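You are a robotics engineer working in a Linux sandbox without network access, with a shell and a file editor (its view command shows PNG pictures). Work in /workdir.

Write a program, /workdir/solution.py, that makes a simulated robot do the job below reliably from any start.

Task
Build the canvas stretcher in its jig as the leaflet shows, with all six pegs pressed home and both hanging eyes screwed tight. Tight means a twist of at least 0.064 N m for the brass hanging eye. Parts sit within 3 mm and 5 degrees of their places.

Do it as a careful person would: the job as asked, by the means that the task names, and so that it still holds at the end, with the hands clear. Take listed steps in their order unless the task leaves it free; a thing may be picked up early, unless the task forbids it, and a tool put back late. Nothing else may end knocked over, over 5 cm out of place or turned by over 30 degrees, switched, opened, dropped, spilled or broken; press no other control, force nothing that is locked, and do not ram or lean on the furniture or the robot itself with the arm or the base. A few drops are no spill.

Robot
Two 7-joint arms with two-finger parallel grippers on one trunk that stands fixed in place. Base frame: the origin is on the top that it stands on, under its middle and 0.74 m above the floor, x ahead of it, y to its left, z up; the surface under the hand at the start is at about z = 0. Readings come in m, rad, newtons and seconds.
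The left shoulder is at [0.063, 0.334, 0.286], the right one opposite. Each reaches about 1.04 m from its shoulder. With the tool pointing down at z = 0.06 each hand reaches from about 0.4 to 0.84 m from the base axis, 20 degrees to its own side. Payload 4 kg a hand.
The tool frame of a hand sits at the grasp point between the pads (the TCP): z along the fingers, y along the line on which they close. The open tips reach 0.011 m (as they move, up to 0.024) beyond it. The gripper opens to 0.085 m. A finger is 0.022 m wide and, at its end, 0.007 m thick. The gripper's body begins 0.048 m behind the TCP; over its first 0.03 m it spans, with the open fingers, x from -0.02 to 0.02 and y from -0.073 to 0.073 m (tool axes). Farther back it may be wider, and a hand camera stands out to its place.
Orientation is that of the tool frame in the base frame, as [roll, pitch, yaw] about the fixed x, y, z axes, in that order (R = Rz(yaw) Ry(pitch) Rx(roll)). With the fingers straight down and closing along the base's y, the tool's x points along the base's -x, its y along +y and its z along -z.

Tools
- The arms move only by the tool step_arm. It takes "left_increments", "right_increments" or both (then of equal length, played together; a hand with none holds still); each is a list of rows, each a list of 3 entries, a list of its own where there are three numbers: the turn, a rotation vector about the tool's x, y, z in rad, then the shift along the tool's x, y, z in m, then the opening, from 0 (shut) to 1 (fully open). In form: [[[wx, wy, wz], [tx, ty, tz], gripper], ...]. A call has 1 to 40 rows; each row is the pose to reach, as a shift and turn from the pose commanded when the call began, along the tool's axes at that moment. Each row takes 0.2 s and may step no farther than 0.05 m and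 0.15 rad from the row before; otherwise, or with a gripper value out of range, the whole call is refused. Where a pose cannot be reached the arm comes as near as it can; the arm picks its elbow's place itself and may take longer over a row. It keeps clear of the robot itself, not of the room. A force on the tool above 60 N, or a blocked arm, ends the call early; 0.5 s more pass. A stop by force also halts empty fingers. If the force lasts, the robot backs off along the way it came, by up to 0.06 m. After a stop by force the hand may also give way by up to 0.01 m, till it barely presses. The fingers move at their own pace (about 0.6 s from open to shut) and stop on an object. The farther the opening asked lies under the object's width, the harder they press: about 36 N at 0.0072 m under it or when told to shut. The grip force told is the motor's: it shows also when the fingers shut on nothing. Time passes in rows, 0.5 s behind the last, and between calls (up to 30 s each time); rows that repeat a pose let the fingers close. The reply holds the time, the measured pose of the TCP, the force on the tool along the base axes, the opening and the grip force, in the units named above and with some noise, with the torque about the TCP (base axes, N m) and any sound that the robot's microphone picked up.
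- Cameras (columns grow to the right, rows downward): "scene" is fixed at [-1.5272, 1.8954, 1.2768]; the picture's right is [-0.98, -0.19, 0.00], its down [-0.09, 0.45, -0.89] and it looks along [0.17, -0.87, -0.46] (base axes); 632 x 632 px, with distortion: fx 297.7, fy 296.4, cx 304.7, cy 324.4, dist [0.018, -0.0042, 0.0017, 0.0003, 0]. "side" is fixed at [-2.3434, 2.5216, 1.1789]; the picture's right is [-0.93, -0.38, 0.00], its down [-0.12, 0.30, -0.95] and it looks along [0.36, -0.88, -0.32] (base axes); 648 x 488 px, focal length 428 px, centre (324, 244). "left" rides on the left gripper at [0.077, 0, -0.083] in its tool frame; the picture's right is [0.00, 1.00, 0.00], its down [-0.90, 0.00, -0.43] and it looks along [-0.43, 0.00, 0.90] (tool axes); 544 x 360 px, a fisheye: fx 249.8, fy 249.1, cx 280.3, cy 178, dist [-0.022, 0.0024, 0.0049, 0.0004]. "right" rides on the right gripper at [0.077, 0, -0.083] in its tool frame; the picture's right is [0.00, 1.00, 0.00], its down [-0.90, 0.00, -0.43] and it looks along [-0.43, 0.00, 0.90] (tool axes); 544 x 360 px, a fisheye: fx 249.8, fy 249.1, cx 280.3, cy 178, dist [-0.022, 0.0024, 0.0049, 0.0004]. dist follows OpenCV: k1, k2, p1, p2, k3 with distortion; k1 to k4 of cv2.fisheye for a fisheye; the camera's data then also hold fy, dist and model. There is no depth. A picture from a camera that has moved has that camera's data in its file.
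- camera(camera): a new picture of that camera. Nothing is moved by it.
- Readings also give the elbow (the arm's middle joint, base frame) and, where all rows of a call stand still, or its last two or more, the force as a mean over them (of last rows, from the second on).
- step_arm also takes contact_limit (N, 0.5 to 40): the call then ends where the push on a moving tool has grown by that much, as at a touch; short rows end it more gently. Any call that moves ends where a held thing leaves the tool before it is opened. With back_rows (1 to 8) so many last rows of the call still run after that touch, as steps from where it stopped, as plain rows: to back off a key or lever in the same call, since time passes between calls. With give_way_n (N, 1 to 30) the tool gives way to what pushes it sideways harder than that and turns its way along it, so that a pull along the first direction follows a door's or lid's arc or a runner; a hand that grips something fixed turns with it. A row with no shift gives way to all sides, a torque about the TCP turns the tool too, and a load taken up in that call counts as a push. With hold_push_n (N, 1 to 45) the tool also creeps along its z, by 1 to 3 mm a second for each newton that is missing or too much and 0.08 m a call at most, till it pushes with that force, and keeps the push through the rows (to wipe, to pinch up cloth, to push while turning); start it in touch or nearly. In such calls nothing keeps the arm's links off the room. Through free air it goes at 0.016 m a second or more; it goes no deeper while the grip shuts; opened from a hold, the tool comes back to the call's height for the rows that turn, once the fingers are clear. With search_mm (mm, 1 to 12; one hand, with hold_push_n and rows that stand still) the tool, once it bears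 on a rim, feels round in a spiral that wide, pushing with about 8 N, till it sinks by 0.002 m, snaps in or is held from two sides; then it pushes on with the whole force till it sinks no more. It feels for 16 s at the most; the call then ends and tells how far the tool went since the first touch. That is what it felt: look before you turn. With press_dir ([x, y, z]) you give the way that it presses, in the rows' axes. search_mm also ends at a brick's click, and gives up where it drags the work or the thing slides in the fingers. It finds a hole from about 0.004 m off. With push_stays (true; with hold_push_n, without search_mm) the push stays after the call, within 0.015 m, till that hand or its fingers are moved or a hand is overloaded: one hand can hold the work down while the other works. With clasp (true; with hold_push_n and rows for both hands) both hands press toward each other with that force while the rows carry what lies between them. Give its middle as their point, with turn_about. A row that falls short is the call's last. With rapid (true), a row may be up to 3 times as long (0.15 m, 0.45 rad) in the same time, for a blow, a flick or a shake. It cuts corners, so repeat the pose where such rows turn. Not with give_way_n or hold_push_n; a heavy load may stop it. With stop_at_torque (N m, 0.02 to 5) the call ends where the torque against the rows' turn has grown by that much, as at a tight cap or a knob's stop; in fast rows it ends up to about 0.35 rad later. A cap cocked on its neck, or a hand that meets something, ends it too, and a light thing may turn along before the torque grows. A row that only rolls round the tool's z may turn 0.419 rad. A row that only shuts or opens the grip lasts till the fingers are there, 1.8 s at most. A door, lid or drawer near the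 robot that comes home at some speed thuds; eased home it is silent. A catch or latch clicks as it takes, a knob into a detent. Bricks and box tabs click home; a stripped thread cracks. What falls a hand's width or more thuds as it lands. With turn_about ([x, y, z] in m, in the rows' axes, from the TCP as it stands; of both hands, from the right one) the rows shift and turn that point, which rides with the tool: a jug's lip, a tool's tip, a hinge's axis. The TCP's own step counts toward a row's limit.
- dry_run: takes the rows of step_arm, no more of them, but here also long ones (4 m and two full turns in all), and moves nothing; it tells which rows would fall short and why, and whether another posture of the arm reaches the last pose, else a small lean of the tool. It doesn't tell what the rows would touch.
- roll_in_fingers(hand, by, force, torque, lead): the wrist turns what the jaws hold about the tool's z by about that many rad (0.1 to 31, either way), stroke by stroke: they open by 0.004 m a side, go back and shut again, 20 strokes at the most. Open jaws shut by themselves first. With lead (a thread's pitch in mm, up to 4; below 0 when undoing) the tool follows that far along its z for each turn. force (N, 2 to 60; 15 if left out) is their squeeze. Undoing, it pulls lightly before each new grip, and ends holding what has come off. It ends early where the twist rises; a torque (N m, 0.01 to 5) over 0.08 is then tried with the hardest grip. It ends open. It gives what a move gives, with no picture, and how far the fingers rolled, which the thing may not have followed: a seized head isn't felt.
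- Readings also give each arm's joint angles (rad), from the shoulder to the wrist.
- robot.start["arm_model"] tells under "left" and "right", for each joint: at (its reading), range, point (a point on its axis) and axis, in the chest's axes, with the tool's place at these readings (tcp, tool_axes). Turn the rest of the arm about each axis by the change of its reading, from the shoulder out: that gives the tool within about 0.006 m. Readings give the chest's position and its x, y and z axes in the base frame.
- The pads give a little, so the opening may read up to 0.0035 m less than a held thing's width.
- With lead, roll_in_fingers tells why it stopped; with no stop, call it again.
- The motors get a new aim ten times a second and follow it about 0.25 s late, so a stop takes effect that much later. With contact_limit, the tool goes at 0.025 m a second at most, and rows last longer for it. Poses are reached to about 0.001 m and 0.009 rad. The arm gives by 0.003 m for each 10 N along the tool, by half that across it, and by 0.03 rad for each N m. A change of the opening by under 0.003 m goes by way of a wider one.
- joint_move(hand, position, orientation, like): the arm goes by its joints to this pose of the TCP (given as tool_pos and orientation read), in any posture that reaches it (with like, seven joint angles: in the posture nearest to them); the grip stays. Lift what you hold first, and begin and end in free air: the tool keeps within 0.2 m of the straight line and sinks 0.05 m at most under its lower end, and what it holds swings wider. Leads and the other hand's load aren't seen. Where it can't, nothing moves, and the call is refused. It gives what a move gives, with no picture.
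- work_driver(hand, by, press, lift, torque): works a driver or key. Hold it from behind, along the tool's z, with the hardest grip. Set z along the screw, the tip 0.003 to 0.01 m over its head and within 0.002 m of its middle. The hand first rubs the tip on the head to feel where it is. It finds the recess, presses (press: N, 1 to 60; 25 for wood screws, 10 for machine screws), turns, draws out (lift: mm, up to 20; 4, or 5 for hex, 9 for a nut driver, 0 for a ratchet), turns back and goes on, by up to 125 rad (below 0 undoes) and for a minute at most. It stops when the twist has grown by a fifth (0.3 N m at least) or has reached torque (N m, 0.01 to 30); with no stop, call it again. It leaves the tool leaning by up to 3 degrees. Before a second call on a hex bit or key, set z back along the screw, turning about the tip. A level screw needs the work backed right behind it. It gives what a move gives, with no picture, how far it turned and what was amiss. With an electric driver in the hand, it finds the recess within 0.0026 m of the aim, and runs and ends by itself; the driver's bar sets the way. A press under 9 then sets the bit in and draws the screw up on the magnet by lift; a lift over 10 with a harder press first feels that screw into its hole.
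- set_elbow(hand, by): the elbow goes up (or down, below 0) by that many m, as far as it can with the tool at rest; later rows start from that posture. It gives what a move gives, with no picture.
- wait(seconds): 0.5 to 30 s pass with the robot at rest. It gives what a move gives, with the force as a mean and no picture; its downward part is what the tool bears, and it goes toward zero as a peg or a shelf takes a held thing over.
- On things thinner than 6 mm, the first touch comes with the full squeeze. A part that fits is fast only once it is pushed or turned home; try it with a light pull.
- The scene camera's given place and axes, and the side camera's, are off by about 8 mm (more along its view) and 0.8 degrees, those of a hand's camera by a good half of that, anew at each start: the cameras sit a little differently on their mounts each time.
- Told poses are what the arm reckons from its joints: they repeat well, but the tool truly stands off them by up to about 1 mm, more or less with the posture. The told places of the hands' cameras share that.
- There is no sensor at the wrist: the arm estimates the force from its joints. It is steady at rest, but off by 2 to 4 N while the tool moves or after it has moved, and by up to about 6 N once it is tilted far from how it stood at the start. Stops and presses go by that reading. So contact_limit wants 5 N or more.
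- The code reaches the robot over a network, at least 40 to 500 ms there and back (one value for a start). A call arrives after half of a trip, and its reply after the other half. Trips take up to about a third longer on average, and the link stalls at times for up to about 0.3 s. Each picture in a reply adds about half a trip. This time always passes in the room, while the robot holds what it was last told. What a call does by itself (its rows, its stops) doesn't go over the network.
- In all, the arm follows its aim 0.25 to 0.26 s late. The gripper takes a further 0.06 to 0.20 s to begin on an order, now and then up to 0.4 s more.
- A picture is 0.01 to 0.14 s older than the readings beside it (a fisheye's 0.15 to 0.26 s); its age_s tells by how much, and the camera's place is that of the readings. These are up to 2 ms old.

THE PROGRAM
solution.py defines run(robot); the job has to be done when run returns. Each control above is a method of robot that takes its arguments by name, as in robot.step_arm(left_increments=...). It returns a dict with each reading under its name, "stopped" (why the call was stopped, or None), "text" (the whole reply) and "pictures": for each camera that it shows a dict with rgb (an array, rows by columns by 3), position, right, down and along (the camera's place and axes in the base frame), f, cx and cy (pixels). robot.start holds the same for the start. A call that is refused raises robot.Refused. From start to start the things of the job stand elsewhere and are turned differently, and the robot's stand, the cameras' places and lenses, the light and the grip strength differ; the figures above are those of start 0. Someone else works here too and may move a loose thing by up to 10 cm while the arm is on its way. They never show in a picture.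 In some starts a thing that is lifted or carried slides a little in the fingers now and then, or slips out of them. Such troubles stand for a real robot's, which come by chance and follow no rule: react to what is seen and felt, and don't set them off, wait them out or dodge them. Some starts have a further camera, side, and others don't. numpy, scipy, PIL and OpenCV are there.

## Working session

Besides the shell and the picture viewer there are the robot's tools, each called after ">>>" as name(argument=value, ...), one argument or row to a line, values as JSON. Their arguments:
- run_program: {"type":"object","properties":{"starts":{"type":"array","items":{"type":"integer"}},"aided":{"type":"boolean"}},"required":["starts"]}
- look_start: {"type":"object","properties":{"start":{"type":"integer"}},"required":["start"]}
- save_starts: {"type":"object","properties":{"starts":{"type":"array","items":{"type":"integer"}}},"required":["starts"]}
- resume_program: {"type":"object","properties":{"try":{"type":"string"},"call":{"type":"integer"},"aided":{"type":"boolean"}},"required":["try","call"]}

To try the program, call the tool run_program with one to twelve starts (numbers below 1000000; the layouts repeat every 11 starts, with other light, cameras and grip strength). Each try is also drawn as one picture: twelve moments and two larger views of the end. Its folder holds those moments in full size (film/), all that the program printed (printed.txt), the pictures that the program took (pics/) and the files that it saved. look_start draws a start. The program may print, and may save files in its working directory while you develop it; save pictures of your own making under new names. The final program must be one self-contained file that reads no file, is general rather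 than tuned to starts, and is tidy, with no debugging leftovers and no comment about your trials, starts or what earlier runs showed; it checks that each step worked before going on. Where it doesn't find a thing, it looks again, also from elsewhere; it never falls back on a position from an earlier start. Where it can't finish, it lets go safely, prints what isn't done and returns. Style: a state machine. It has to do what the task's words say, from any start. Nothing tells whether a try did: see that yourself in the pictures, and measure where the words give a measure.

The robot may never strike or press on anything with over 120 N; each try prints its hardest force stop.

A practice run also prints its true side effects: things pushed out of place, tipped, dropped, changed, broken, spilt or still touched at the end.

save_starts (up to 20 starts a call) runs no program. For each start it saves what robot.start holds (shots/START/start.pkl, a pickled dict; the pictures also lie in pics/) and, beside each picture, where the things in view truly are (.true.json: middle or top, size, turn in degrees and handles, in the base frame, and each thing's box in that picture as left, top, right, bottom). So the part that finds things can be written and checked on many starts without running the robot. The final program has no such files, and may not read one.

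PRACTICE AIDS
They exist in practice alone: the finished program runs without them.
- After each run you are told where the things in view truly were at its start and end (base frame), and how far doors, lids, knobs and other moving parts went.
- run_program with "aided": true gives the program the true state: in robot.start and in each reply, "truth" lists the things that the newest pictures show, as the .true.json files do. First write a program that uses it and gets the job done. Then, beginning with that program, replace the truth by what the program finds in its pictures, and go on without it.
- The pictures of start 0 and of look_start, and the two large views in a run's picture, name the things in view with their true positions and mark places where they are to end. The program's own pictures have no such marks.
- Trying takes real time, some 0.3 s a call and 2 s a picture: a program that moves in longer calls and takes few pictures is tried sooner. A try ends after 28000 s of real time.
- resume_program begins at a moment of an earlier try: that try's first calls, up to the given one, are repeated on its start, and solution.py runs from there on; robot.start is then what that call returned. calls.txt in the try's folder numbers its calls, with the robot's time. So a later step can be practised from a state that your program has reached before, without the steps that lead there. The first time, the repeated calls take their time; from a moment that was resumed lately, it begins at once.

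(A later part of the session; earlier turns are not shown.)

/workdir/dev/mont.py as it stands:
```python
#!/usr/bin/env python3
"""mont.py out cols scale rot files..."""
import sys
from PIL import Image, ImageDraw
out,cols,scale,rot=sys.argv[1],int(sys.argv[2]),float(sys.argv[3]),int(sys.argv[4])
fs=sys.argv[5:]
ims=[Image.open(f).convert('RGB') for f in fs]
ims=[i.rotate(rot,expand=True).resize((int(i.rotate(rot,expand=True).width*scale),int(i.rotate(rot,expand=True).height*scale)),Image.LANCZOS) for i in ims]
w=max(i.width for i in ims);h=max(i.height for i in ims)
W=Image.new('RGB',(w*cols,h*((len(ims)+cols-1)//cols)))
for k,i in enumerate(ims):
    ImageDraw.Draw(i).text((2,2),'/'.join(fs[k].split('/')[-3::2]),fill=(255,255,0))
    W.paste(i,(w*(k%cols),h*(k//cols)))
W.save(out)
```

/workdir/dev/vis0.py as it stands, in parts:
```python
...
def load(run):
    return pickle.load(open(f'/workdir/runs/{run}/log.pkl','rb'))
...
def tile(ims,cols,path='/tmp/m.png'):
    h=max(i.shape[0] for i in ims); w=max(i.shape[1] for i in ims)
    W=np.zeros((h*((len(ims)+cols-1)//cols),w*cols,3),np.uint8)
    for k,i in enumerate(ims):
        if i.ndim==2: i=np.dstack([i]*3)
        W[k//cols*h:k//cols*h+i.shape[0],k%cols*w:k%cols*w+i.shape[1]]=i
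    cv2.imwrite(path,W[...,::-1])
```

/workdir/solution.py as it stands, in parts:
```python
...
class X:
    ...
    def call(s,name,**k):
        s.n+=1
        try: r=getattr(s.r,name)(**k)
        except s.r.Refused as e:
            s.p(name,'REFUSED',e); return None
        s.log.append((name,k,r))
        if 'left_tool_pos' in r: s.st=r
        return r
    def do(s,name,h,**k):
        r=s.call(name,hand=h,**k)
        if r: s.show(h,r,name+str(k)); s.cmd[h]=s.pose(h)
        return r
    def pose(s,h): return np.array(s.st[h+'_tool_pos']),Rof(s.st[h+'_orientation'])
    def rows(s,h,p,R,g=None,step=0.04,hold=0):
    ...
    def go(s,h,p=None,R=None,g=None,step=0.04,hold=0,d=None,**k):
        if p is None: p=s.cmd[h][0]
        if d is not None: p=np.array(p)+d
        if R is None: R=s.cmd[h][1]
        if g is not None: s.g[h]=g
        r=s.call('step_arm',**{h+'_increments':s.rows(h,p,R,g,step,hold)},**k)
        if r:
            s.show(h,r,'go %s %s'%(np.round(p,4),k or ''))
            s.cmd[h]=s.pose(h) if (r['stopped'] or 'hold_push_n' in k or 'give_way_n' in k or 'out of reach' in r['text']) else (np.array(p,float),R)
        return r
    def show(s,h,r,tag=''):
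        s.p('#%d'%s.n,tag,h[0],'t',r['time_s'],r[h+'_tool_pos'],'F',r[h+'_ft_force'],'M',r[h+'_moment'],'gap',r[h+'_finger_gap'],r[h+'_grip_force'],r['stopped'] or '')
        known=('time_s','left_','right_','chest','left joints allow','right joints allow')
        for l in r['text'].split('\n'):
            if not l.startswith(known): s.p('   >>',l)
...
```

View /tmp/m.png

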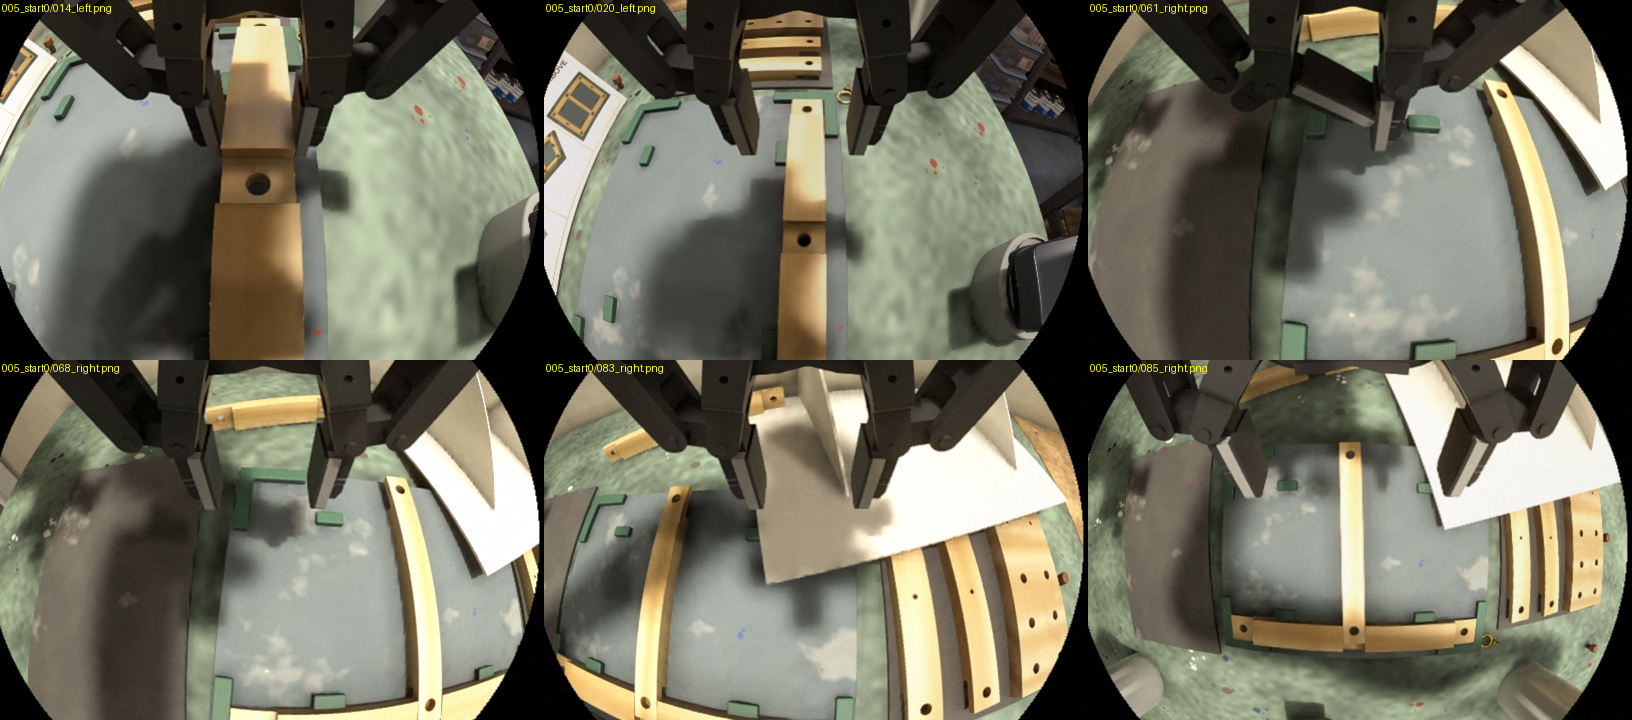

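```bash
cd /workdir
cat > dev/s1_geometry.py <<'EOF'
"""Builds the canvas stretcher in its jig: long bars, short bars, brace, six pegs, two hanging eyes.

The job is a state machine (class Job, at the end). It rests on three layers: a model of the arms
that plans clear paths, hand cameras that calibrate themselves, and finders that fit the shapes of
the parts to the pictures. Lengths are in metres, angles in radians, poses are 4 x 4 matrices.
"""
import itertools
from dataclasses import dataclass, field

import cv2
import numpy as np
from scipy.optimize import least_squares
from scipy.spatial.transform import Rotation

# ------------------------------------------------------------------------------------- geometry

X, Y, Z = np.eye(3)
DEG = np.pi / 180


def unit(v):
    v = np.asarray(v, float)
    return v / (np.linalg.norm(v, axis=-1, keepdims=True) + 1e-12)


def frame(origin=(0, 0, 0), axes=np.eye(3)):
    pose = np.eye(4)
    pose[:3, :3], pose[:3, 3] = axes, origin
    return pose


def turn(rotvec):
    return frame(axes=Rotation.from_rotvec(rotvec).as_matrix())


def level(x, y, z, yaw=0.0):
    return frame((x, y, z)) @ turn(yaw * Z)


def along(origin, z_axis, y_hint):
    """The frame at origin with this z axis, and its y axis as near to the hint as it can be."""
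    z = unit(z_axis)
    x = unit(np.cross(y_hint, z))
    return frame(origin, np.array([x, np.cross(z, x), z]).T)


def inverse(pose):
    return frame(-pose[:3, :3].T @ pose[:3, 3], pose[:3, :3].T)


def apply(pose, points):
    return np.asarray(points, float) @ pose[:3, :3].T + pose[:3, 3]


def moved(pose, offset):
    """The pose shifted along the base axes."""
    return frame(offset) @ pose


def rotvec_of(axes):
    return Rotation.from_matrix(axes).as_rotvec()


def between(a, b, t):
    """The pose at the share t of the straight way from a to b."""
    step = inverse(a) @ b
    return a @ frame(t * step[:3, 3]) @ turn(t * rotvec_of(step[:3, :3]))


def distance(a, b):
    return float(np.linalg.norm(a[:3, 3] - b[:3, 3]))


def angle(u, v):
    return float(np.arccos(np.clip(unit(u) @ unit(v), -1, 1)))


def heading(direction):
    return float(np.arctan2(direction[1], direction[0]))


def compass(yaw):
    return np.array([np.cos(yaw), np.sin(yaw), 0.0])


def grid(*values):
    return np.array(list(itertools.product(*values)), float)


@dataclass(eq=False)
class Box:
    pose: np.ndarray
    half: tuple

    def distance(self, points):
        """Signed distance of the points from the box."""
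        out = np.abs((points - self.pose[:3, 3]) @ self.pose[:3, :3]) - self.half
        return np.linalg.norm(np.maximum(out, 0), axis=-1) + np.minimum(out.max(-1), 0)

    def corners(self):
        return apply(self.pose, grid(*[(-h, h) for h in self.half]))


def slab(pose, xs, ys, zs):
    """The box that spans these ranges in the axes of the pose."""
    spans = np.array([xs, ys, zs], float)
    return Box(pose @ frame(spans.mean(1)), np.abs(spans[:, 1] - spans[:, 0]) / 2)


class Trouble(Exception):
    """A step did not work; the state machine looks again and decides what comes next."""


EOF
cat > dev/s2_arm.py <<'EOF'
# ------------------------------------------------------------------------------------- the arms

FULL_GAP = 0.085
FINGER_HALF_WIDTH = 0.011
JOINT_MARGIN = np.array([0.05, 0.05, 0.05, 0.03, 0.05, 0.04, 0.06])
LEAST_ELBOW_BEND = 0.3
COLUMN_RADIUS = 0.048
POLE = [slab(np.eye(4), (-0.2, 0.025), (-0.025, 0.025), (0, 0.9)),
        slab(np.eye(4), (-0.09, 0.078), (-0.055, 0.055), (0, 0.115))]


def tip_reach(gap):
    """How far the finger tips stand beyond the TCP: they swing forward as they close."""
    link = 0.057
    return 0.024 - link + np.sqrt(link ** 2 - (gap / 2 - 0.005) ** 2)


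def finger_points(gap):
    """Points on the outside of both finger ends, in the tool frame."""
    rows = [(x, side * (gap / 2 + back * thickness), tip_reach(gap) - depth)
            for depth, thickness in ((0, 0.007), (0.004, 0.007), (0.009, 0.008), (0.015, 0.012),
                                     (0.024, 0.013), (0.034, 0.014))
            for x in np.linspace(-FINGER_HALF_WIDTH, FINGER_HALF_WIDTH, 4)
            for back in (0, 1) for side in (-1, 1)]
    return np.array(rows)


def hand_balls(gap, fine=False):
    """The hand from its finger tips to the wrist, as rows of x, y, z, radius in the tool frame."""
    tip = tip_reach(gap)
    one_side = [(0, gap / 2 + 0.008, tip - 0.044, 0.014), (0, gap / 2 + 0.018, tip - 0.056, 0.017),
                (0, 0.044 + 0.17 * gap, -0.062, 0.019), (0, 0.05 + 0.08 * gap, -0.078, 0.019),
                (0, 0.014, -0.076, 0.03), (0.06, 0.024, -0.155, 0.026)]
    if not fine:
        one_side += [(x, gap / 2 + 0.004, tip - depth, 0.006)
                     for x in (-0.006, 0.006) for depth in (0.005, 0.022)]
    balls = [(x, side * y, z, r) for x, y, z, r in one_side for side in (-1, 1)]
    balls += [(0, 0, z, 0.04) for z in np.arange(-0.12, -0.29, -0.032)]
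    balls += [(-0.038, 0, -0.102, 0.027), (0.082, 0, -0.101, 0.022), (0.052, 0, -0.118, 0.012)]
    if fine:
        balls += [(*point, 0) for point in finger_points(gap)]
    return np.array(balls)


def place_balls(poses, balls):
    return balls[:, :3] @ poses[:, :3, :3].transpose(0, 2, 1) + poses[:, None, :3, 3]


def box_clearance(centres, radii, boxes):
    """For each set of balls, the least gap to any of the boxes."""
    least = np.full(len(centres), 1.0)
    for box in boxes:
        least = np.minimum(least, (box.distance(centres) - radii).min(1))
    return least


def ball_clearance(centres, radii, others, other_radii):
    """For each set of balls, the least gap to its (or the one) set of other balls."""
    squares = ((centres ** 2).sum(-1)[..., None] + (others ** 2).sum(-1)[..., None, :]
               - 2 * centres @ np.swapaxes(others, -1, -2))
    return (np.sqrt(np.maximum(squares, 0)) - radii[:, None] - other_radii).min((1, 2))


class Chain:
    """Kinematics of one arm; every method takes a batch of postures."""

    LINK_RADII = np.array([0.058] * 8 + [0.048] * 6)

    def __init__(self, model, chest):
        self.rest = np.array(model["at"])
        self.low, self.high = np.array(model["range"]).T + [JOINT_MARGIN, -JOINT_MARGIN]
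        self.low[3] = LEAST_ELBOW_BEND
        self.points = np.array(model["point"]) + chest
        self.axes = unit(model["axis"])
        self.tool = frame(model["tcp"] + chest, Rotation.from_matrix(np.array(model["tool_axes"]).T).as_matrix())
        foot = self.points[0] * [1, 1, 0]
        self.column = foot + np.outer(np.linspace(0, self.points[1, 2], 13), Z)

    def forward(self, postures):
        """Tool poses, and a point on and the direction of each joint's axis."""
        change = np.atleast_2d(postures) - self.rest
        poses = np.tile(np.eye(4), (len(change), 1, 1))
        points, axes = np.zeros((2, len(change), 7, 3))
        for j, (point, axis) in enumerate(zip(self.points, self.axes)):
            points[:, j] = poses[:, :3, :3] @ point + poses[:, :3, 3]
            axes[:, j] = poses[:, :3, :3] @ axis
            twist = np.zeros((4, 4))
            twist[:3, :3] = np.cross(np.eye(3), axis)
            twist[:3, 3] = np.cross(point, axis)
            a = change[:, j, None, None]
            poses = poses @ (np.eye(4) + np.sin(a) * twist + (1 - np.cos(a)) * (twist @ twist))
        return poses @ self.tool, points, axes

    def solve(self, goals, seeds, rounds=25):
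        """Postures near the seeds that reach the goals, and which of them do."""
        postures = np.clip(seeds, self.low, self.high)
        for _ in range(rounds):
            poses, points, axes = self.forward(postures)
            error = np.c_[goals[:, :3, 3] - poses[:, :3, 3],
                          0.3 * rotvec_of(goals[:, :3, :3] @ poses[:, :3, :3].transpose(0, 2, 1))]
            reached = np.linalg.norm(error, axis=1) < 0.001
            if reached.all():
                break
            slopes = np.concatenate([np.cross(axes, poses[:, None, :3, 3] - points), 0.3 * axes], 2)
            for _ in range(2):
                square = slopes.transpose(0, 2, 1) @ slopes + 1e-4 * np.eye(6)
                step = (slopes @ np.linalg.solve(square, error[..., None]))[..., 0]
                slopes[((postures >= self.high) & (step > 0)) | ((postures <= self.low) & (step < 0))] = 0
            step /= np.maximum(1, np.abs(step).max(1, keepdims=True) / 0.4)
            postures = np.clip(postures + step, self.low, self.high)
        return postures, reached

    def links(self, points):
        """Centres of the balls that stand for the upper arm and the forearm."""
        shoulder, elbow, wrist = points[:, 1, None], points[:, 3, None], points[:, 5, None]
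        return np.concatenate([shoulder + np.linspace(0, 1, 8)[:, None] * (elbow - shoulder),
                               elbow + np.linspace(1 / 6, 1, 6)[:, None] * (wrist - elbow)], 1)

    def seeds(self, goals, count):
        """For each goal, rough elbow-up postures that face it, with elbow and wrist varied."""
        wrists = goals[:, :3, 3] - 0.3 * goals[:, :3, 2] - self.points[1]
        facing = np.arctan2(wrists[:, 1], wrists[:, 0]) * np.sign(self.axes[0, 2])
        spread = np.random.default_rng(0).uniform(-1, 1, (count, 7))
        seeds = np.tile([0, 0.6, 0, 1.6, 0, 0.9, 0] + spread * [0.3, 0.3, 1.3, 0.4, 1.2, 0.7, 2.8], (len(goals), 1, 1))
        seeds[..., 0] += facing[:, None]
        return seeds


class Planner:
    """Finds postures and joint paths for one arm that keep clear of the robot and of the room."""

    TRAVEL_MARGIN = 0.012
    SELF_MARGIN = 0.008

    def __init__(self, arm, other, boxes, gap, load=None):
        """load: balls (in the tool frame) of what the hand carries."""
        self.arm, self.chain, self.boxes, self.gap = arm, arm.chain, boxes, gap
        self.tall = [box for box in boxes if box.corners()[:, 2].max() > 0.08]
        self.carrying = load is not None
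        self.balls = hand_balls(gap) if load is None else np.r_[hand_balls(gap), load]
        poses, points, _ = other.chain.forward(other.resting_posture())
        other_hand = hand_balls(FULL_GAP)
        self.robot = np.r_[arm.chain.column, other.chain.column, other.chain.links(points)[0],
                           place_balls(poses, other_hand)[0]]
        self.robot_radii = np.r_[np.full(2 * len(arm.chain.column), COLUMN_RADIUS), Chain.LINK_RADII, other_hand[:, 3]]

    def body_clearance(self, poses, points):
        """The least gap from the arm to the robot itself, and from its links to the room."""
        hand, links, radii = place_balls(poses, self.balls), self.chain.links(points), self.balls[:, 3]
        own = len(self.chain.column)
        gaps = [ball_clearance(hand, radii, self.robot, self.robot_radii),
                ball_clearance(hand, radii, links[:, :6], Chain.LINK_RADII[:6]),
                ball_clearance(links, Chain.LINK_RADII, self.robot[own:], self.robot_radii[own:]) - 0.015,
                box_clearance(np.concatenate([hand, links], 1), np.r_[radii, Chain.LINK_RADII], POLE),
                box_clearance(links, Chain.LINK_RADII, self.tall) - 0.01,
                (links[..., 2] - Chain.LINK_RADII).min(1) - 0.07]
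        return np.min(gaps, 0)

    def clearance(self, postures):
        poses, points, _ = self.chain.forward(postures)
        hand, radii = place_balls(poses, self.balls), self.balls[:, 3]
        return np.min([self.body_clearance(poses, points), box_clearance(hand, radii, self.boxes),
                       (hand[..., 2] - radii).min(1)], 0)

    def hand_clearance(self, poses):
        """The least gap from the hand alone to the room and the columns, true to the finger tips."""
        balls = hand_balls(self.gap, fine=True)
        centres, radii = place_balls(poses, balls), balls[:, 3]
        columns = slice(2 * len(self.chain.column))
        return np.min([box_clearance(centres, radii, self.boxes + POLE), (centres[..., 2] - radii).min(1) + 0.002,
                       ball_clearance(centres, radii, self.robot[columns], self.robot_radii[columns])
                       - self.SELF_MARGIN], 0)

    def postures(self, starts, ends=None, near=None, count=10):
        """For each start pose, the best posture from which the tool can go straight on to the end
        pose, and its cost (infinite where there is none)."""
        near = self.arm.posture if near is None else near
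        seeds = self.chain.seeds(starts, count)
        seeds[:, 0] = near
        postures, good = self.chain.solve(np.repeat(starts, count, 0), seeds.reshape(-1, 7))
        index = np.flatnonzero(good)
        cost = np.full(len(postures), np.inf)
        if len(index):
            first = last = postures[index]
            room = self.clearance(first)
            fine = room > self.SELF_MARGIN
            if ends is not None:
                last, reached = self.chain.solve(ends[index // count], first, 12)
                poses, points, _ = self.chain.forward(last)
                room = np.minimum(room, self.body_clearance(poses, points))
                fine &= reached & (room > self.SELF_MARGIN) & (np.abs(last - first).max(1) < 0.8)
            slack = np.min([np.minimum(q - self.chain.low, self.chain.high - q) for q in (first, last)], 0)
            costs = (0.3 * np.abs(first - near).max(1) + 0.05 * np.abs(first - near).sum(1)
                     + np.exp(-slack / 0.08).sum(1) + np.exp(-room / 0.012)
                     + 0.5 * np.maximum(np.abs(first[:, [2, 4]]) - 1.6, 0).sum(1)
                     + 2 * np.maximum(0.25 - last[:, 5], 0))
            cost[index] = np.where(fine, costs, np.inf)
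        best = cost.reshape(-1, count).argmin(1) + count * np.arange(len(starts))
        return postures[best], cost[best]

    def route(self, goal):
        """Postures to pass through on the way to the goal posture, or None."""
        start = self.arm.posture
        ends = np.array([start, goal])
        end_room = np.minimum(self.clearance(ends), self.TRAVEL_MARGIN) - 0.002
        end_heights = self.chain.forward(ends)[0][:, 2, 3]

        def clear(a, b, ceiling=1.0):
            way = np.linspace(a, b, int(np.abs(b - a).max() / 0.025) + 2)
            away = np.abs(way[:, None] - ends).max(2)
            needed = np.minimum(self.TRAVEL_MARGIN, (end_room + 0.03 * away).min(1))
            tool = self.chain.forward(way)[0][:, :3, 3]
            sag = min(tool[0, 2], tool[-1, 2]) - tool[:, 2].min()
            bow = np.linalg.norm(tool - np.linspace(tool[0], tool[-1], len(tool)), axis=1).max()
            return (sag < 0.04 and bow < 0.15 and tool[:, 2].max() < ceiling
                    and (self.clearance(way) > needed).all())

        for rise in (0.03, 0.07, 0.15) if self.carrying else (1.0,):
            ceiling = end_heights.max() + rise
            if clear(start, goal, ceiling):
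                return [goal]
            for path in self.bowed_paths(start, goal, min(rise, 0.12) - 0.015):
                if all(clear(a, b, ceiling) for a, b in zip(path, path[1:])):
                    return self.shortened(path, lambda a, b: clear(a, b, ceiling))
        path = self.random_path(start, goal, clear)
        return path and self.shortened(path, clear)

    def bowed_paths(self, start, goal, rise):
        """Paths on which the tool keeps its attitude and bows up and aside from the straight line."""
        a, b = self.chain.forward([start, goal])[0]
        shares = np.linspace(0, 1, int(max(np.abs(goal - start).max() / 0.35, distance(a, b) / 0.08)) + 3)[1:-1]
        seeds = start + np.outer(shares, goal - start)
        swung = self.chain.forward(seeds)[0]
        aside = np.cross(Z, unit((b - a)[:3, 3] * [1, 1, 0]))
        for offset, up in itertools.product((0, 0.06, -0.06, 0.13, -0.13, 0.2, -0.2), (rise / 2, rise)):
            goals = [along((1 - t) * a[:3, 3] + t * b[:3, 3] + np.sin(np.pi * t) * offset * aside + up * Z,
                           (1 - t) * a[:3, 2] + t * b[:3, 2], pose[:3, 1]) for t, pose in zip(shares, swung)]
            postures, reached = self.chain.solve(np.array(goals), seeds, 15)
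            path = [start, *postures[reached], goal]
            if np.abs(np.diff(path, axis=0)).max() < 1.2:
                yield path

    def random_path(self, start, goal, clear):
        """Two trees of postures grow from both ends until they meet."""
        rng = np.random.default_rng(1)
        trees = [[[start]], [[goal]]]
        for attempt in range(400):
            middle = start + rng.random() * (goal - start)
            target = np.clip(middle + rng.normal(0, 0.3 + attempt / 400, 7), self.chain.low, self.chain.high)
            tips = []
            for tree in trees[::1 if attempt % 2 else -1]:
                branch = min(tree, key=lambda path: np.linalg.norm(path[-1] - target))
                while (step := np.abs(target - branch[-1]).max()) > 1e-9:
                    following = branch[-1] + (target - branch[-1]) * min(1, 0.5 / step)
                    if not clear(branch[-1], following):
                        break
                    branch = branch + [following]
                    tree.append(branch)
                target = branch[-1]
                tips.append(branch)
            if np.allclose(tips[0][-1], tips[1][-1]):
                from_start, from_goal = tips[::1 if attempt % 2 else -1]
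                return from_start + from_goal[-2::-1]
        return None

    @staticmethod
    def shortened(path, clear):
        """The path without its start and without the postures that it can do without."""
        kept, i = [], 0
        while i < len(path) - 1:
            i = next(j for j in range(len(path) - 1, i, -1) if j == i + 1 or clear(path[i], path[j]))
            kept.append(path[i])
        return kept


class Arm:
    """One arm with its gripper and camera: sends the calls and keeps track of what was commanded."""

    def __init__(self, robot, name, readings):
        self.robot, self.name, self.readings = robot, name, readings
        self.chain = Chain(robot.start["arm_model"][name], np.array(robot.start["chest position"]))
        self.aim = self.pose
        self.opening = self.gap
        self.camera_fix = np.zeros(6)
        self.park = None

    @property
    def pose(self):
        axes = Rotation.from_euler("xyz", self.readings[self.name + "_orientation"]).as_matrix()
        return frame(self.readings[self.name + "_tool_pos"], axes)

    @property
    def posture(self):
        return np.array(self.readings[self.name + "_joint angles"])

    @property
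    def gap(self):
        return self.readings[self.name + "_finger_gap"]

    @property
    def force(self):
        return np.array(self.readings[self.name + "_ft_force"])

    def resting_posture(self):
        return self.posture if self.park is None else self.park

    def call(self, control, **arguments):
        try:
            reply = getattr(self.robot, control)(**arguments)
        except self.robot.Refused as refusal:
            raise Trouble(f"{control} was refused: {refusal}") from None
        self.readings.update(reply)
        return reply

    def rows(self, goals, step, rest):
        rows, last = [], self.aim
        for goal in goals:
            swing = np.linalg.norm(rotvec_of((inverse(last) @ goal)[:3, :3]))
            count = int(max(distance(last, goal) / step, swing / 0.12)) + 1
            for share in np.arange(1, count + 1) / count:
                row = inverse(self.aim) @ between(last, goal, share)
                rows.append([rotvec_of(row[:3, :3]).tolist(), row[:3, 3].tolist(),
                             float(np.clip(self.opening / FULL_GAP, 0, 1))])
            last = goal
        return {self.name + "_increments": rows + rows[-1:] * rest}

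    def can_go(self, *goals):
        return "fall short" not in self.call("dry_run", **self.rows(goals, 0.02, 0))["text"]

    def go(self, *goals, step=0.02, rest=0, **options):
        """Straight through the goals. Returns the reply, whose 'stopped' tells of a touch."""
        reply = self.call("step_arm", **self.rows(goals, step, rest), **options)
        followed = not (reply["stopped"] or "hold_push_n" in options or "out of reach" in reply["text"])
        self.aim = goals[-1] if followed else self.pose
        return reply

    def settle(self, goal, within=0.0004, swing=0.004, tries=3):
        """Goes to the goal and takes up what the joints leave over."""
        self.go(goal, rest=1)
        for _ in range(tries):
            error = inverse(self.pose) @ goal
            if np.linalg.norm(error[:3, 3]) < within and np.linalg.norm(rotvec_of(error[:3, :3])) < swing:
                break
            self.go(between(self.aim, self.aim @ error, 0.7), rest=1)

    def set_gap(self, gap):
        self.opening = gap
        return self.go(self.aim)

    def swing(self, posture, pose=None):
        """By the joints to the posture, or to the pose in the posture nearest to it."""
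        pose = self.chain.forward(posture)[0][0] if pose is None else pose
        reply = self.call("joint_move", hand=self.name, position=pose[:3, 3].tolist(), like=posture.tolist(),
                          orientation=Rotation.from_matrix(pose[:3, :3]).as_euler("xyz").tolist())
        self.aim = self.pose if reply["stopped"] else pose
        if reply["stopped"]:
            raise Trouble(reply["stopped"])

    def travel(self, planner, posture, pose=None):
        path = planner.route(posture)
        if not path:
            raise Trouble(f"no clear path for the {self.name} arm")
        for waypoint in path[:-1]:
            self.swing(waypoint)
        self.swing(path[-1], pose)


EOF
cat > dev/proxy.py <<'EOF'
# ---- development harness (not part of the final program)
import pickle as _pickle, time as _time, traceback as _tb, builtins as _b
_out=open('out.txt','w'); _t0=_time.time()
def print(*a,**k): _b.print(*a,file=_out,flush=True)
class _Proxy:
    def __init__(s,r):
        s._r=r; s.start=r.start; s.Refused=r.Refused; s._log=[('start',{},dict(r.start))]; s._n=0; s._st=dict(r.start)
    def __getattr__(s,name):
        def f(**k):
            s._n+=1
            try: r=getattr(s._r,name)(**k)
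            except s.Refused as e:
                print('  #%d'%s._n,name,'REFUSED',e); raise
            rr=dict(r)
            if 'left_tool_pos' in r: s._st={a:b for a,b in r.items() if a not in('pictures','text','truth')}
            else: rr['state']=s._st
            s._log.append((name,k,rr))
            h=k.get('hand') or k.get('camera') or ('left' if 'left_increments' in k else 'right' if 'right_increments' in k else getattr(s,'_h','right'))
            s._h=h
            opts={a:b for a,b in k.items() if a not in('hand','left_increments','right_increments','like','position','orientation')}
            if 'left_tool_pos' in r:
                print('  #%d'%s._n,name,h[0],opts or '','t',r['time_s'],r[h+'_tool_pos'],'F',r[h+'_ft_force'],'M',r[h+'_moment'],'gap',r[h+'_finger_gap'],r[h+'_grip_force'])
            else: print('  #%d'%s._n,name,h[0],'pic %d'%(sum(n=='camera' for n,_,_ in s._log)-1) if name=='camera' else '')
            known=('time_s','left_','right_','chest','left joints allow','right joints allow','taken','every row')
            for l in r['text'].split('\n'):
                if not l.startswith(known): print('     >>',l[:230])
            return r
        return f
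_run=run
def run(robot):
    p=_Proxy(robot)
    try: _run(p)
    except Exception:
        print(_tb.format_exc()); _b.print(_tb.format_exc()[-600:])
    finally:
        _pickle.dump(p._log,open('log.pkl','wb')); print('real time',round(_time.time()-_t0),'cpu',round(_time.process_time()))
EOF
cat > dev/build.py <<'EOF'
#!/usr/bin/env python3
"""build.py [final | experiment.py]"""
import sys,glob
src=''.join(open(f).read() for f in sorted(glob.glob('/workdir/dev/s[0-9]_*.py')))
open('/workdir/dev/lib.py','w').write(src)
if len(sys.argv)>1 and sys.argv[1]=='lib': sys.exit()
if len(sys.argv)>1 and sys.argv[1]=='final': src=src.rstrip()+'\n'
else:
    for f in sys.argv[1:]: src+='\n'+open(f).read()
    src+='\n'+open('/workdir/dev/proxy.py').read()
compile(src,'solution.py','exec')
open('/workdir/solution.py','w').write(src)
EOF
python3 dev/build.py lib; cat > /tmp/t.py <<'EOF'
import sys,pickle,time; sys.path.insert(0,'/workdir/dev')
from lib import *
L=pickle.load(open('/workdir/runs/004_start0/log.pkl','rb'))
class R: start=L[0][2]
rd=dict(R.start); A={h:Arm(R,h,rd) for h in('left','right')}
for h,a in A.items():
    E=[]
    for n,k,r in L:
        if 'left_tool_pos' in r:
            rd.update(r); T=a.chain.forward(a.posture)[0][0]; E.append([distance(T,a.pose),np.linalg.norm(rotvec_of(T[:3,:3].T@a.pose[:3,:3]))])
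    print(h,np.max(E,0))
rd.update(R.start)
P=Planner(A['right'],A['left'],[],0.03)
G=np.array([along([0.15,-0.317,0.035],-Z*np.cos(t)-compass(y)*np.sin(t),s*compass(y+np.pi/2)) for t in np.radians([20,30,35,40,50]) for y in np.radians([-60,-30,0,30,60]) for s in(1,-1)])
t=time.time(); q,c=P.postures(G@frame((0,0,-0.04)),G); print(time.time()-t); print(c.reshape(5,-1).round(1)); print(q[c.argmin()])
t=time.time(); print(P.route(q[c.argmin()]),time.time()-t)
EOF
python3 /tmp/t.py
```

```text
left [0.00145294 0.00351565]
right [0.00101664 0.00324001]
0.1201627254486084
[[inf inf inf inf inf inf inf inf inf inf]
 [inf inf inf inf inf 2.  inf inf inf inf]
 [inf inf 1.7 1.9 1.4 1.5 1.5 1.6 inf 2.2]
 [inf 2.2 1.2 1.5 0.8 1.2 1.  1.3 1.6 1.7]
 [1.  1.4 0.8 1.3 0.6 1.1 1.7 1.2 1.1 2. ]]
[ 0.48984309  0.92670369  0.6460463   2.17749255 -0.39949412  1.13632233
 -2.60246045]
[array([ 0.48984309,  0.92670369,  0.6460463 ,  2.17749255, -0.39949412,
        1.13632233, -2.60246045])] 0.0029387474060058594
```

```bash
cd /workdir && cat > dev/xbase.py <<'EOF'
DOWN=frame(axes=np.diag([-1.,1,-1]))
def tool(p,yaw=0,pitch=0): return frame(p)@turn(yaw*Z)@turn(pitch*Y)@DOWN
class E:
    def __init__(s,robot):
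        s.robot=robot; rd=dict(robot.start); s.A={h:Arm(robot,h,rd) for h in('left','right')}
        s.boxes=[slab(level(0.4965,-0.06,0)@turn(30.5*DEG*Y),(0,0.2),(-0.21,0.21),(0,0.31)),slab(level(.303,-.06,0),(-.132,.132),(-.17,.17),(0,.035)),
           slab(np.eye(4),(0.48,1),(-2,2),(0.62,0.7)),slab(np.eye(4),(0.71,1),(-2,2),(0,1))]
    def planner(s,h,load=None): return Planner(s.A[h],s.A['left' if h=='right' else 'right'],s.boxes,s.A[h].gap,load)
    def to(s,h,starts,ends=None,load=None):
        P=s.planner(h,load); starts=np.array(starts); ends=None if ends is None else np.array(ends)
        q,c=P.postures(starts,ends); i=c.argmin(); print('costs',c.round(1))
        assert np.isfinite(c[i]); s.A[h].travel(P,q[i],starts[i]); return i
    def park(s,h): s.to(h,[tool([0.25,0.55 if h=='left' else -0.62,0.2],y) for y in np.arange(-3,3,0.5)])
    def shot(s,h,name=None):
        r=s.robot.camera(camera=h)
        for t in r.get('truth',[]):
            if name and name in t['name']: print('   truth',t['name'],t['centre'],t['yaw'],t['tilt'])
EOF
cat > dev/x1.py <<'EOF'
def run(robot):
    e=E(robot); D=np.radians
    def bar(h,c,z0,yaw,L,w,off,t,tyaw,dz=0.004):
        a=e.A[h]; B=level(*c,z0,yaw)
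        G=[B@turn(k*Z)@tool([off,0,dz+tip_reach(w)]) for k in (0,np.pi)]
        a.set_gap(w+0.018)
        i=e.to(h,[moved(g,0.05*Z) for g in G],G); a.settle(G[i]); a.set_gap(0); a.go(moved(G[i],0.05*Z))
        held=inverse(G[i])@B
        load=np.c_[apply(held,grid(np.linspace(-L/2,L/2,12),[0],[0.009])),np.full(12,0.018)]
        G=[level(*t,0.017,tyaw+k)@inverse(held) for k in (0,np.pi)]
        i=e.to(h,[moved(g,0.045*Z) for g in G],G,load); g=G[i]; print('goal',g[:3,3].round(4))
        a.settle(moved(g,0.012*Z)); print(rotvec_of((a.pose@inverse(g))[:3,:3]).round(4)); e.shot(h)
        a.go(moved(a.aim,-0.018*Z),step=0.002,contact_limit=6)
        if a.pose[2,3]>g[2,3]+0.002: a.go(a.aim,rest=2,hold_push_n=10,search_mm=3)
        a.set_gap(w+0.012); a.go(moved(g,0.08*Z)); e.shot(h,'bar')
    h='left'
    bar(h,(0.3,0.3),0.006,D(1),.305,0.032,0.025,(0.303-0.0985,-0.06),D(-90))
    bar(h,(0.496,0.398),0.0,D(-9),.305,0.032,0.025,(0.303+0.0985,-0.06),D(-90))
    bar(h,(0.303,0.172),0.006,D(1),.229,0.024,0.0,(0.303,-0.06),D(0))
    e.park(h)
    h='right'
    bar(h,(0.303,-0.288),0.006,0,.229,0.032,0.03,(0.303,-0.06+0.1365),0)
    bar(h,(0.303,-0.35),0.006,0,.229,0.032,0.03,(0.303,-0.06-0.1365),0)
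    e.A[h].set_gap(0.085); e.to(h,[tool([0.33,-0.06,0.2],y,0.43) for y in (0,np.pi)]); e.shot(h,'r')
EOF
python3 dev/build.py dev/xbase.py dev/x1.py
```

```text
(no output)
```

>>> run_program(
  starts=[0],
  aided=true,
)

```text
start 0: the program ran to its end; ended at 178 s after 95 calls; force stops 0; side effects: none; picture: runs/006_start0/film.png
truly, at the start (base frame, m): long stretcher bar middle [0.3, 0.3, 0.015], turned 1.0 degrees; long stretcher bar middle [0.496, 0.398, 0.009], turned 171.0 degrees; narrow cross brace middle [0.303, 0.172, 0.015], turned 1.0 degrees; short stretcher bar middle [0.303, -0.288, 0.015], turned 0.0 degrees; short stretcher bar middle [0.303, -0.35, 0.015], turned 0.0 degrees; wooden peg middle [0.09, -0.511, 0.014], turned 125.0 degrees; wooden peg middle [0.3, -0.52, 0.014], turned -136.0 degrees; wooden peg middle [0.539, -0.311, 0.014], turned 165.0 degrees; wooden peg middle [0.439, -0.48, 0.014], turned -91.0 degrees; wooden peg middle [0.478, -0.482, 0.008], turned 97.0 degrees; wooden peg middle [0.48, -0.545, 0.014], turned -2.0 degrees; brass hanging eye middle [0.477, -0.406, 0.004], turned 168.0 degrees; brass hanging eye middle [0.157, -0.25, 0.004], turned -17.0 degrees; stretcher jig middle [0.303, -0.06, 0.013], turned -90.0 degrees; stretcher leaflet middle [0.593, -0.06, 0.133], turned -90.0 degrees; peg board middle [0.303, -0.385, 0.013], turned -90.0 degrees
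truly, at the end (base frame, m): long stretcher bar middle [0.204, -0.061, 0.026], turned -90.0 degrees; long stretcher bar middle [0.402, -0.06, 0.026], turned 90.0 degrees; narrow cross brace middle [0.303, -0.061, 0.026], turned 0.0 degrees; short stretcher bar middle [0.303, 0.077, 0.026], turned 180.0 degrees; short stretcher bar middle [0.303, -0.197, 0.026], turned 0.0 degrees; wooden peg middle [0.09, -0.511, 0.014], turned 125.0 degrees; wooden peg middle [0.3, -0.52, 0.014], turned -136.0 degrees; wooden peg middle [0.539, -0.311, 0.014], turned 165.0 degrees; wooden peg middle [0.439, -0.48, 0.014], turned -91.0 degrees; wooden peg middle [0.478, -0.482, 0.008], turned 97.0 degrees; wooden peg middle [0.48, -0.545, 0.014], turned -2.0 degrees; brass hanging eye middle [0.477, -0.406, 0.004], turned 168.0 degrees; brass hanging eye middle [0.157, -0.25, 0.004], turned -17.0 degrees; stretcher jig middle [0.303, -0.06, 0.013], turned -90.0 degrees; stretcher leaflet middle [0.593, -0.06, 0.133], turned -90.0 degrees; bar board middle [0.302, 0.236, 0.003], turned -89.0 degrees
truly, parts that move: white picture box front wall turns from 90 (shut) to 0 (open) degrees: -0 at the start, -0 to -0 on the way, -0 at the end; white picture box inner wall turns from 90 (shut) to 0 (open) degrees: 0 at the start, 0 to 0 on the way, 0 at the end
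```

```bash
cd /workdir; grep -E ">>|contact|hold_push|REF|goal|^\[|real|Err" runs/006_start0/out.txt | grep -v "stopped in row" | cut -c1-200; tail -3 runs/006_start0/calls.txt; grep joint_move runs/006_start0/calls.txt | wc -l; P=runs/006_start0/pics;  python3 dev/mont.py /tmp/m.png 2 1.2 180 $(ls $P/*.png | tail -2)
```

```text
goal [ 0.2045 -0.085   0.0439]
[ 0.      0.0056 -0.0018]
  #15 step_arm l {'contact_limit': 6} t 27.8 [0.2042, -0.0851, 0.044] F [0.8, -0.3, 0.5] M [0.05, 0.08, -0.12] gap 0.0319 35.4
goal [ 0.4015 -0.035   0.0439]
[-0.002  -0.0016  0.0068]
  #36 step_arm l {'contact_limit': 6} t 66.9 [0.4015, -0.0353, 0.0443] F [0.2, -1.1, -1.0] M [0.24, 0.07, -0.09] gap 0.0319 35.9
goal [ 0.303  -0.06    0.0446]
[ 0.0016 -0.002   0.002 ]
  #52 step_arm l {'contact_limit': 6} t 95.8 [0.3032, -0.0606, 0.0442] F [1.1, -1.3, 0.8] M [0.32, 0.17, -0.23] gap 0.0239 36.1
goal [0.273  0.0765 0.0439]
[0.0016 0.     0.005 ]
  #74 step_arm r {'contact_limit': 6} t 137.2 [0.2733, 0.0774, 0.0446] F [-1.4, 0.3, 1.2] M [-0.16, -0.36, 0.21] gap 0.0319 36.1
goal [ 0.333  -0.1965  0.0439]
[ 0.0016 -0.002   0.0006]
  #89 step_arm r {'contact_limit': 6} t 165.5 [0.3331, -0.1967, 0.0439] F [-0.6, 1.1, -0.5] M [-0.17, -0.21, 0.2] gap 0.0319 35.6
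real time 119 cpu 1
93 171.4 s step_arm
94 176.6 s joint_move
95 177.1 s camera
19
```

View /tmp/m.png

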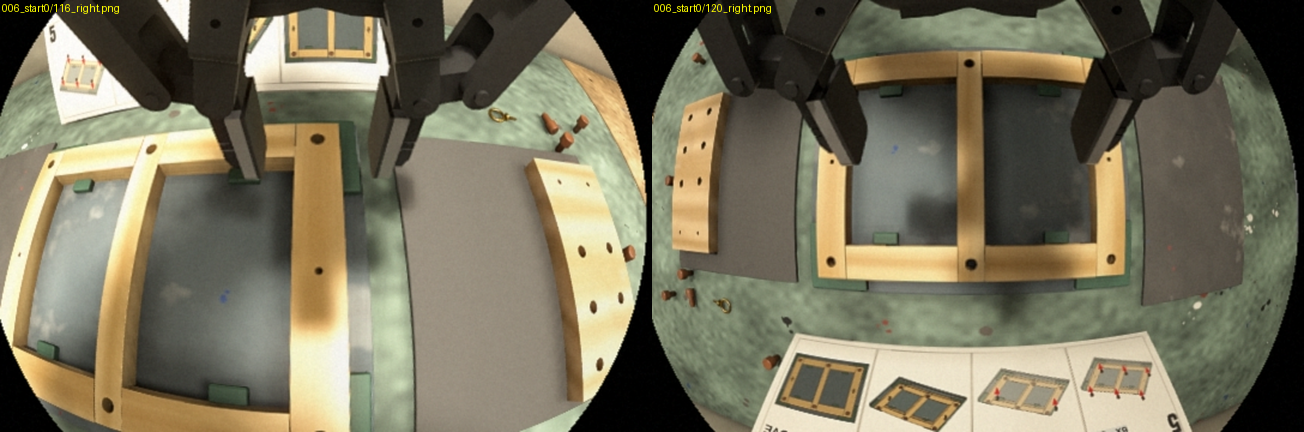

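```bash
cd /workdir && cat > dev/x2.py <<'EOF'
def grasp_pose(point,axis,tilt,gap,flip=False,corner=None):
    """lying part: axis toward tip; tool leans back by tilt; low corner at point"""
    y=unit(np.cross(Z,axis)); z=-Z*np.cos(tilt)+unit(axis*[1,1,0])*np.sin(tilt)
    T=along([0,0,0],z,-y if flip else y)
    c=apply(T,[[s*0.011,0,tip_reach(gap)] for s in(-1,1)]); c=c[c[:,2].argmin()]
    return moved(T,point-c)
def run(robot):
    e=E(robot); D=np.radians; h='right'; a=e.A[h]; TOP=0.035
    def insert(held,xy,depth,load=None):
        G=[level(*xy,TOP,k)@inverse(held) for k in np.arange(0,6.2,0.5)]
        i=e.to(h,[moved(g,0.025*Z) for g in G],G); g=G[i]; print('goal',g[:3,3].round(4))
        a.settle(moved(g,0.002*Z)); e.shot(h,'peg' if depth>0.0135 or depth<0.007 else 'eye')
        a.go(moved(a.aim,-(depth+0.002)*Z),step=0.002,contact_limit=6); print('depth',g[2,3]-a.pose[2,3])
        return g
    # upright peg
    P=level(0.48,-0.545,0); a.set_gap(0.035)
    G=[tool([0.48,-0.545,0.0185+0.024],y) for y in (0,1.57,3.14,-1.57)]
    i=e.to(h,[moved(g,0.04*Z) for g in G],G); a.settle(G[i]); a.set_gap(0); a.go(moved(G[i],0.05*Z))
    g=insert(inverse(G[i])@P,(0.4015,-0.1965),0.018)
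    for k in range(6):
        a.go(moved(a.aim,-0.0015*Z),rest=3); print('depth',g[2,3]-a.pose[2,3])
    e.shot(h,'peg'); a.set_gap(0.03); a.go(moved(g,0.04*Z)); e.shot(h,'peg')
    # upright peg, tilted grasp
    P=level(0.439,-0.48,0)
    G=[frame([0.439,-0.48,0.023])@tool([0,0,0],y,s*0.6)@frame([0,0,-0.019]) for y,s in ((0,1),(3.14,-1))]
    i=e.to(h,[g@frame([0,0,-0.05]) for g in G],G); a.settle(G[i]); a.set_gap(0); a.go(moved(G[i],0.05*Z))
    g=insert(inverse(G[i])@P,(0.4015,-0.06),0.010); a.set_gap(0.03); a.go(a.aim@frame([0,0,-0.04])); e.shot(h,'peg')
    a.set_gap(0); G=[tool([0.4015,-0.06,TOP+0.0285+0.024],y) for y in (0,1.57,3.14,-1.57)]
    i=e.to(h,[moved(g,0.02*Z) for g in G],G); a.go(moved(G[i],-0.02*Z),step=0.002,contact_limit=6); print('depth',G[i][2,3]-a.pose[2,3])
    for k in range(8):
        a.go(moved(a.aim,-0.0015*Z),rest=3); print('depth',G[i][2,3]-a.pose[2,3])
    a.go(moved(G[i],0.04*Z)); a.set_gap(0.035); e.shot(h,'peg')
    # eye
    ax=unit([-np.sin(D(12)),-np.cos(D(12)),0]); ax3=unit(ax+Z*np.tan(D(7))); ring=np.array([0.477,-0.406,0.004])-0.008*ax3
    Ey=along(ring+0.027*ax3,-ax3,np.cross(Z,ax))
    G=[grasp_pose(ring*[1,1,0]+[0,0,0.0003],ax,D(48),0.022,f) for f in (0,1)]
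    i=e.to(h,[g@frame([0,0,-0.05]) for g in G],G); e.shot(h); a.go(moved(G[i],0.004*Z)); a.settle(G[i]); a.set_gap(0); print('gripped'); a.go(moved(G[i],0.05*Z)); e.shot(h,'eye')
    g=insert(inverse(G[i])@Ey,(0.303,-0.1965),0.008); e.shot(h,'eye')
    a.set_gap(0.035); a.go(a.aim@frame([0,0,-0.04])); e.shot(h,'eye')
EOF
python3 dev/build.py dev/xbase.py dev/x2.py
```

```text
(no output)
```

>>> resume_program(
  try="006_start0",
  call=95,
  aided=true,
)

```text
start 0: the program ran to its end; ended at 218 s after 23 calls; force stops 0; side effects: none; picture: runs/007_start0/film.png
truly, at the start (base frame, m): long stretcher bar middle [0.3, 0.3, 0.015], turned 1.0 degrees; long stretcher bar middle [0.496, 0.398, 0.009], turned 171.0 degrees; narrow cross brace middle [0.303, 0.172, 0.015], turned 1.0 degrees; short stretcher bar middle [0.303, -0.288, 0.015], turned 0.0 degrees; short stretcher bar middle [0.303, -0.35, 0.015], turned 0.0 degrees; wooden peg middle [0.09, -0.511, 0.014], turned 125.0 degrees; wooden peg middle [0.3, -0.52, 0.014], turned -136.0 degrees; wooden peg middle [0.539, -0.311, 0.014], turned 165.0 degrees; wooden peg middle [0.439, -0.48, 0.014], turned -91.0 degrees; wooden peg middle [0.478, -0.482, 0.008], turned 97.0 degrees; wooden peg middle [0.48, -0.545, 0.014], turned -2.0 degrees; brass hanging eye middle [0.477, -0.406, 0.004], turned 168.0 degrees; brass hanging eye middle [0.157, -0.25, 0.004], turned -17.0 degrees; stretcher jig middle [0.303, -0.06, 0.013], turned -90.0 degrees; stretcher leaflet middle [0.593, -0.06, 0.133], turned -90.0 degrees; peg board middle [0.303, -0.385, 0.013], turned -90.0 degrees
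truly, at the end (base frame, m): long stretcher bar middle [0.204, -0.061, 0.026], turned -90.0 degrees; long stretcher bar middle [0.401, -0.061, 0.026], turned 90.0 degrees; narrow cross brace middle [0.303, -0.061, 0.026], turned 0.0 degrees; short stretcher bar middle [0.303, 0.077, 0.026], turned 180.0 degrees; short stretcher bar middle [0.303, -0.197, 0.026], turned 0.0 degrees; wooden peg middle [0.09, -0.511, 0.014], turned 125.0 degrees; wooden peg middle [0.3, -0.52, 0.014], turned -136.0 degrees; wooden peg middle [0.539, -0.311, 0.014], turned 165.0 degrees; wooden peg middle [0.439, -0.48, 0.014], turned -91.0 degrees; wooden peg middle [0.478, -0.482, 0.008], turned 97.0 degrees; wooden peg middle [0.401, -0.197, 0.034], turned 55.0 degrees; brass hanging eye middle [0.477, -0.406, 0.004], turned 168.0 degrees; brass hanging eye middle [0.157, -0.25, 0.004], turned -17.0 degrees; stretcher jig middle [0.303, -0.06, 0.013], turned -90.0 degrees; stretcher leaflet middle [0.593, -0.06, 0.133], turned -90.0 degrees; peg board middle [0.303, -0.385, 0.013], turned -90.0 degrees
truly, parts that move: white picture box front wall turns from 90 (shut) to 0 (open) degrees: -0 at the start, -0 to -0 on the way, -0 at the end; white picture box inner wall turns from 90 (shut) to 0 (open) degrees: 0 at the start, 0 to 0 on the way, 0 at the end
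Traceback (most recent call last):
  File "solution.py", line 571, in run
    try: _run(p)
         ~~~~^^^
  File "solution.py", line 525, in run
    i=e.to(h,[g@frame([0,0,-0.05]) for g in G],G); a.settle(G[i]); a.set_gap(0); a.go(moved(G[i],0.05*Z))
  File "solution.py", line 493, in to
    assert np.isfinite(c[i]); s.A[h].travel(P,q[i],starts[i]); return i
           ~~~~~~~~~~~^^^^^^
AssertionError
```

```bash
cd /workdir; R=$(ls -d runs/007*); grep -B1 -E ">>|REF|depth|real|Err|gripped" $R/out.txt | grep -v -E "stopped in row|^--" | cut -c1-170; grep "truth.*eye" $R/out.txt; python3 dev/mont.py /tmp/m.png 3 1 180 $(ls $R/pics/*.png | tail -9)
```

```text
  #13 step_arm r {'contact_limit': 6} t 202.1 [0.4021, -0.1968, 0.0666] F [-0.8, 0.1, -2.0] M [-0.06, -0.16, 0.26] gap 0.016 36.5
depth 0.010899999999999993
  #14 step_arm r  t 203.8 [0.4023, -0.1966, 0.0661] F [-1.0, -0.1, -1.1] M [0.06, -0.32, 0.2] gap 0.016 36.4
depth 0.011399999999999993
  #15 step_arm r  t 205.6 [0.4023, -0.1966, 0.0661] F [-2.3, -0.8, 3.2] M [0.09, -0.32, 0.2] gap 0.016 35.7
depth 0.011399999999999993
  #16 step_arm r  t 207.4 [0.4022, -0.1966, 0.0661] F [-1.5, -0.7, 5.4] M [0.08, -0.33, 0.19] gap 0.016 35.8
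depth 0.011399999999999993
  #17 step_arm r  t 209.3 [0.4024, -0.1966, 0.0657] F [-3.1, -0.9, 9.4] M [0.02, -0.23, 0.2] gap 0.016 35.6
depth 0.011800000000000005
  #18 step_arm r  t 211.1 [0.4021, -0.1965, 0.0635] F [-1.7, -0.2, 8.2] M [-0.12, -0.23, 0.16] gap 0.016 35.7
depth 0.013999999999999999
  #19 step_arm r  t 213.0 [0.402, -0.1965, 0.0625] F [-1.7, 0.5, 8.1] M [-0.22, -0.15, 0.17] gap 0.016 36.0
     >> heard: snap
depth 0.015
           ~~~~~~~~~~~^^^^^^
AssertionError

real time 146 cpu 1
```

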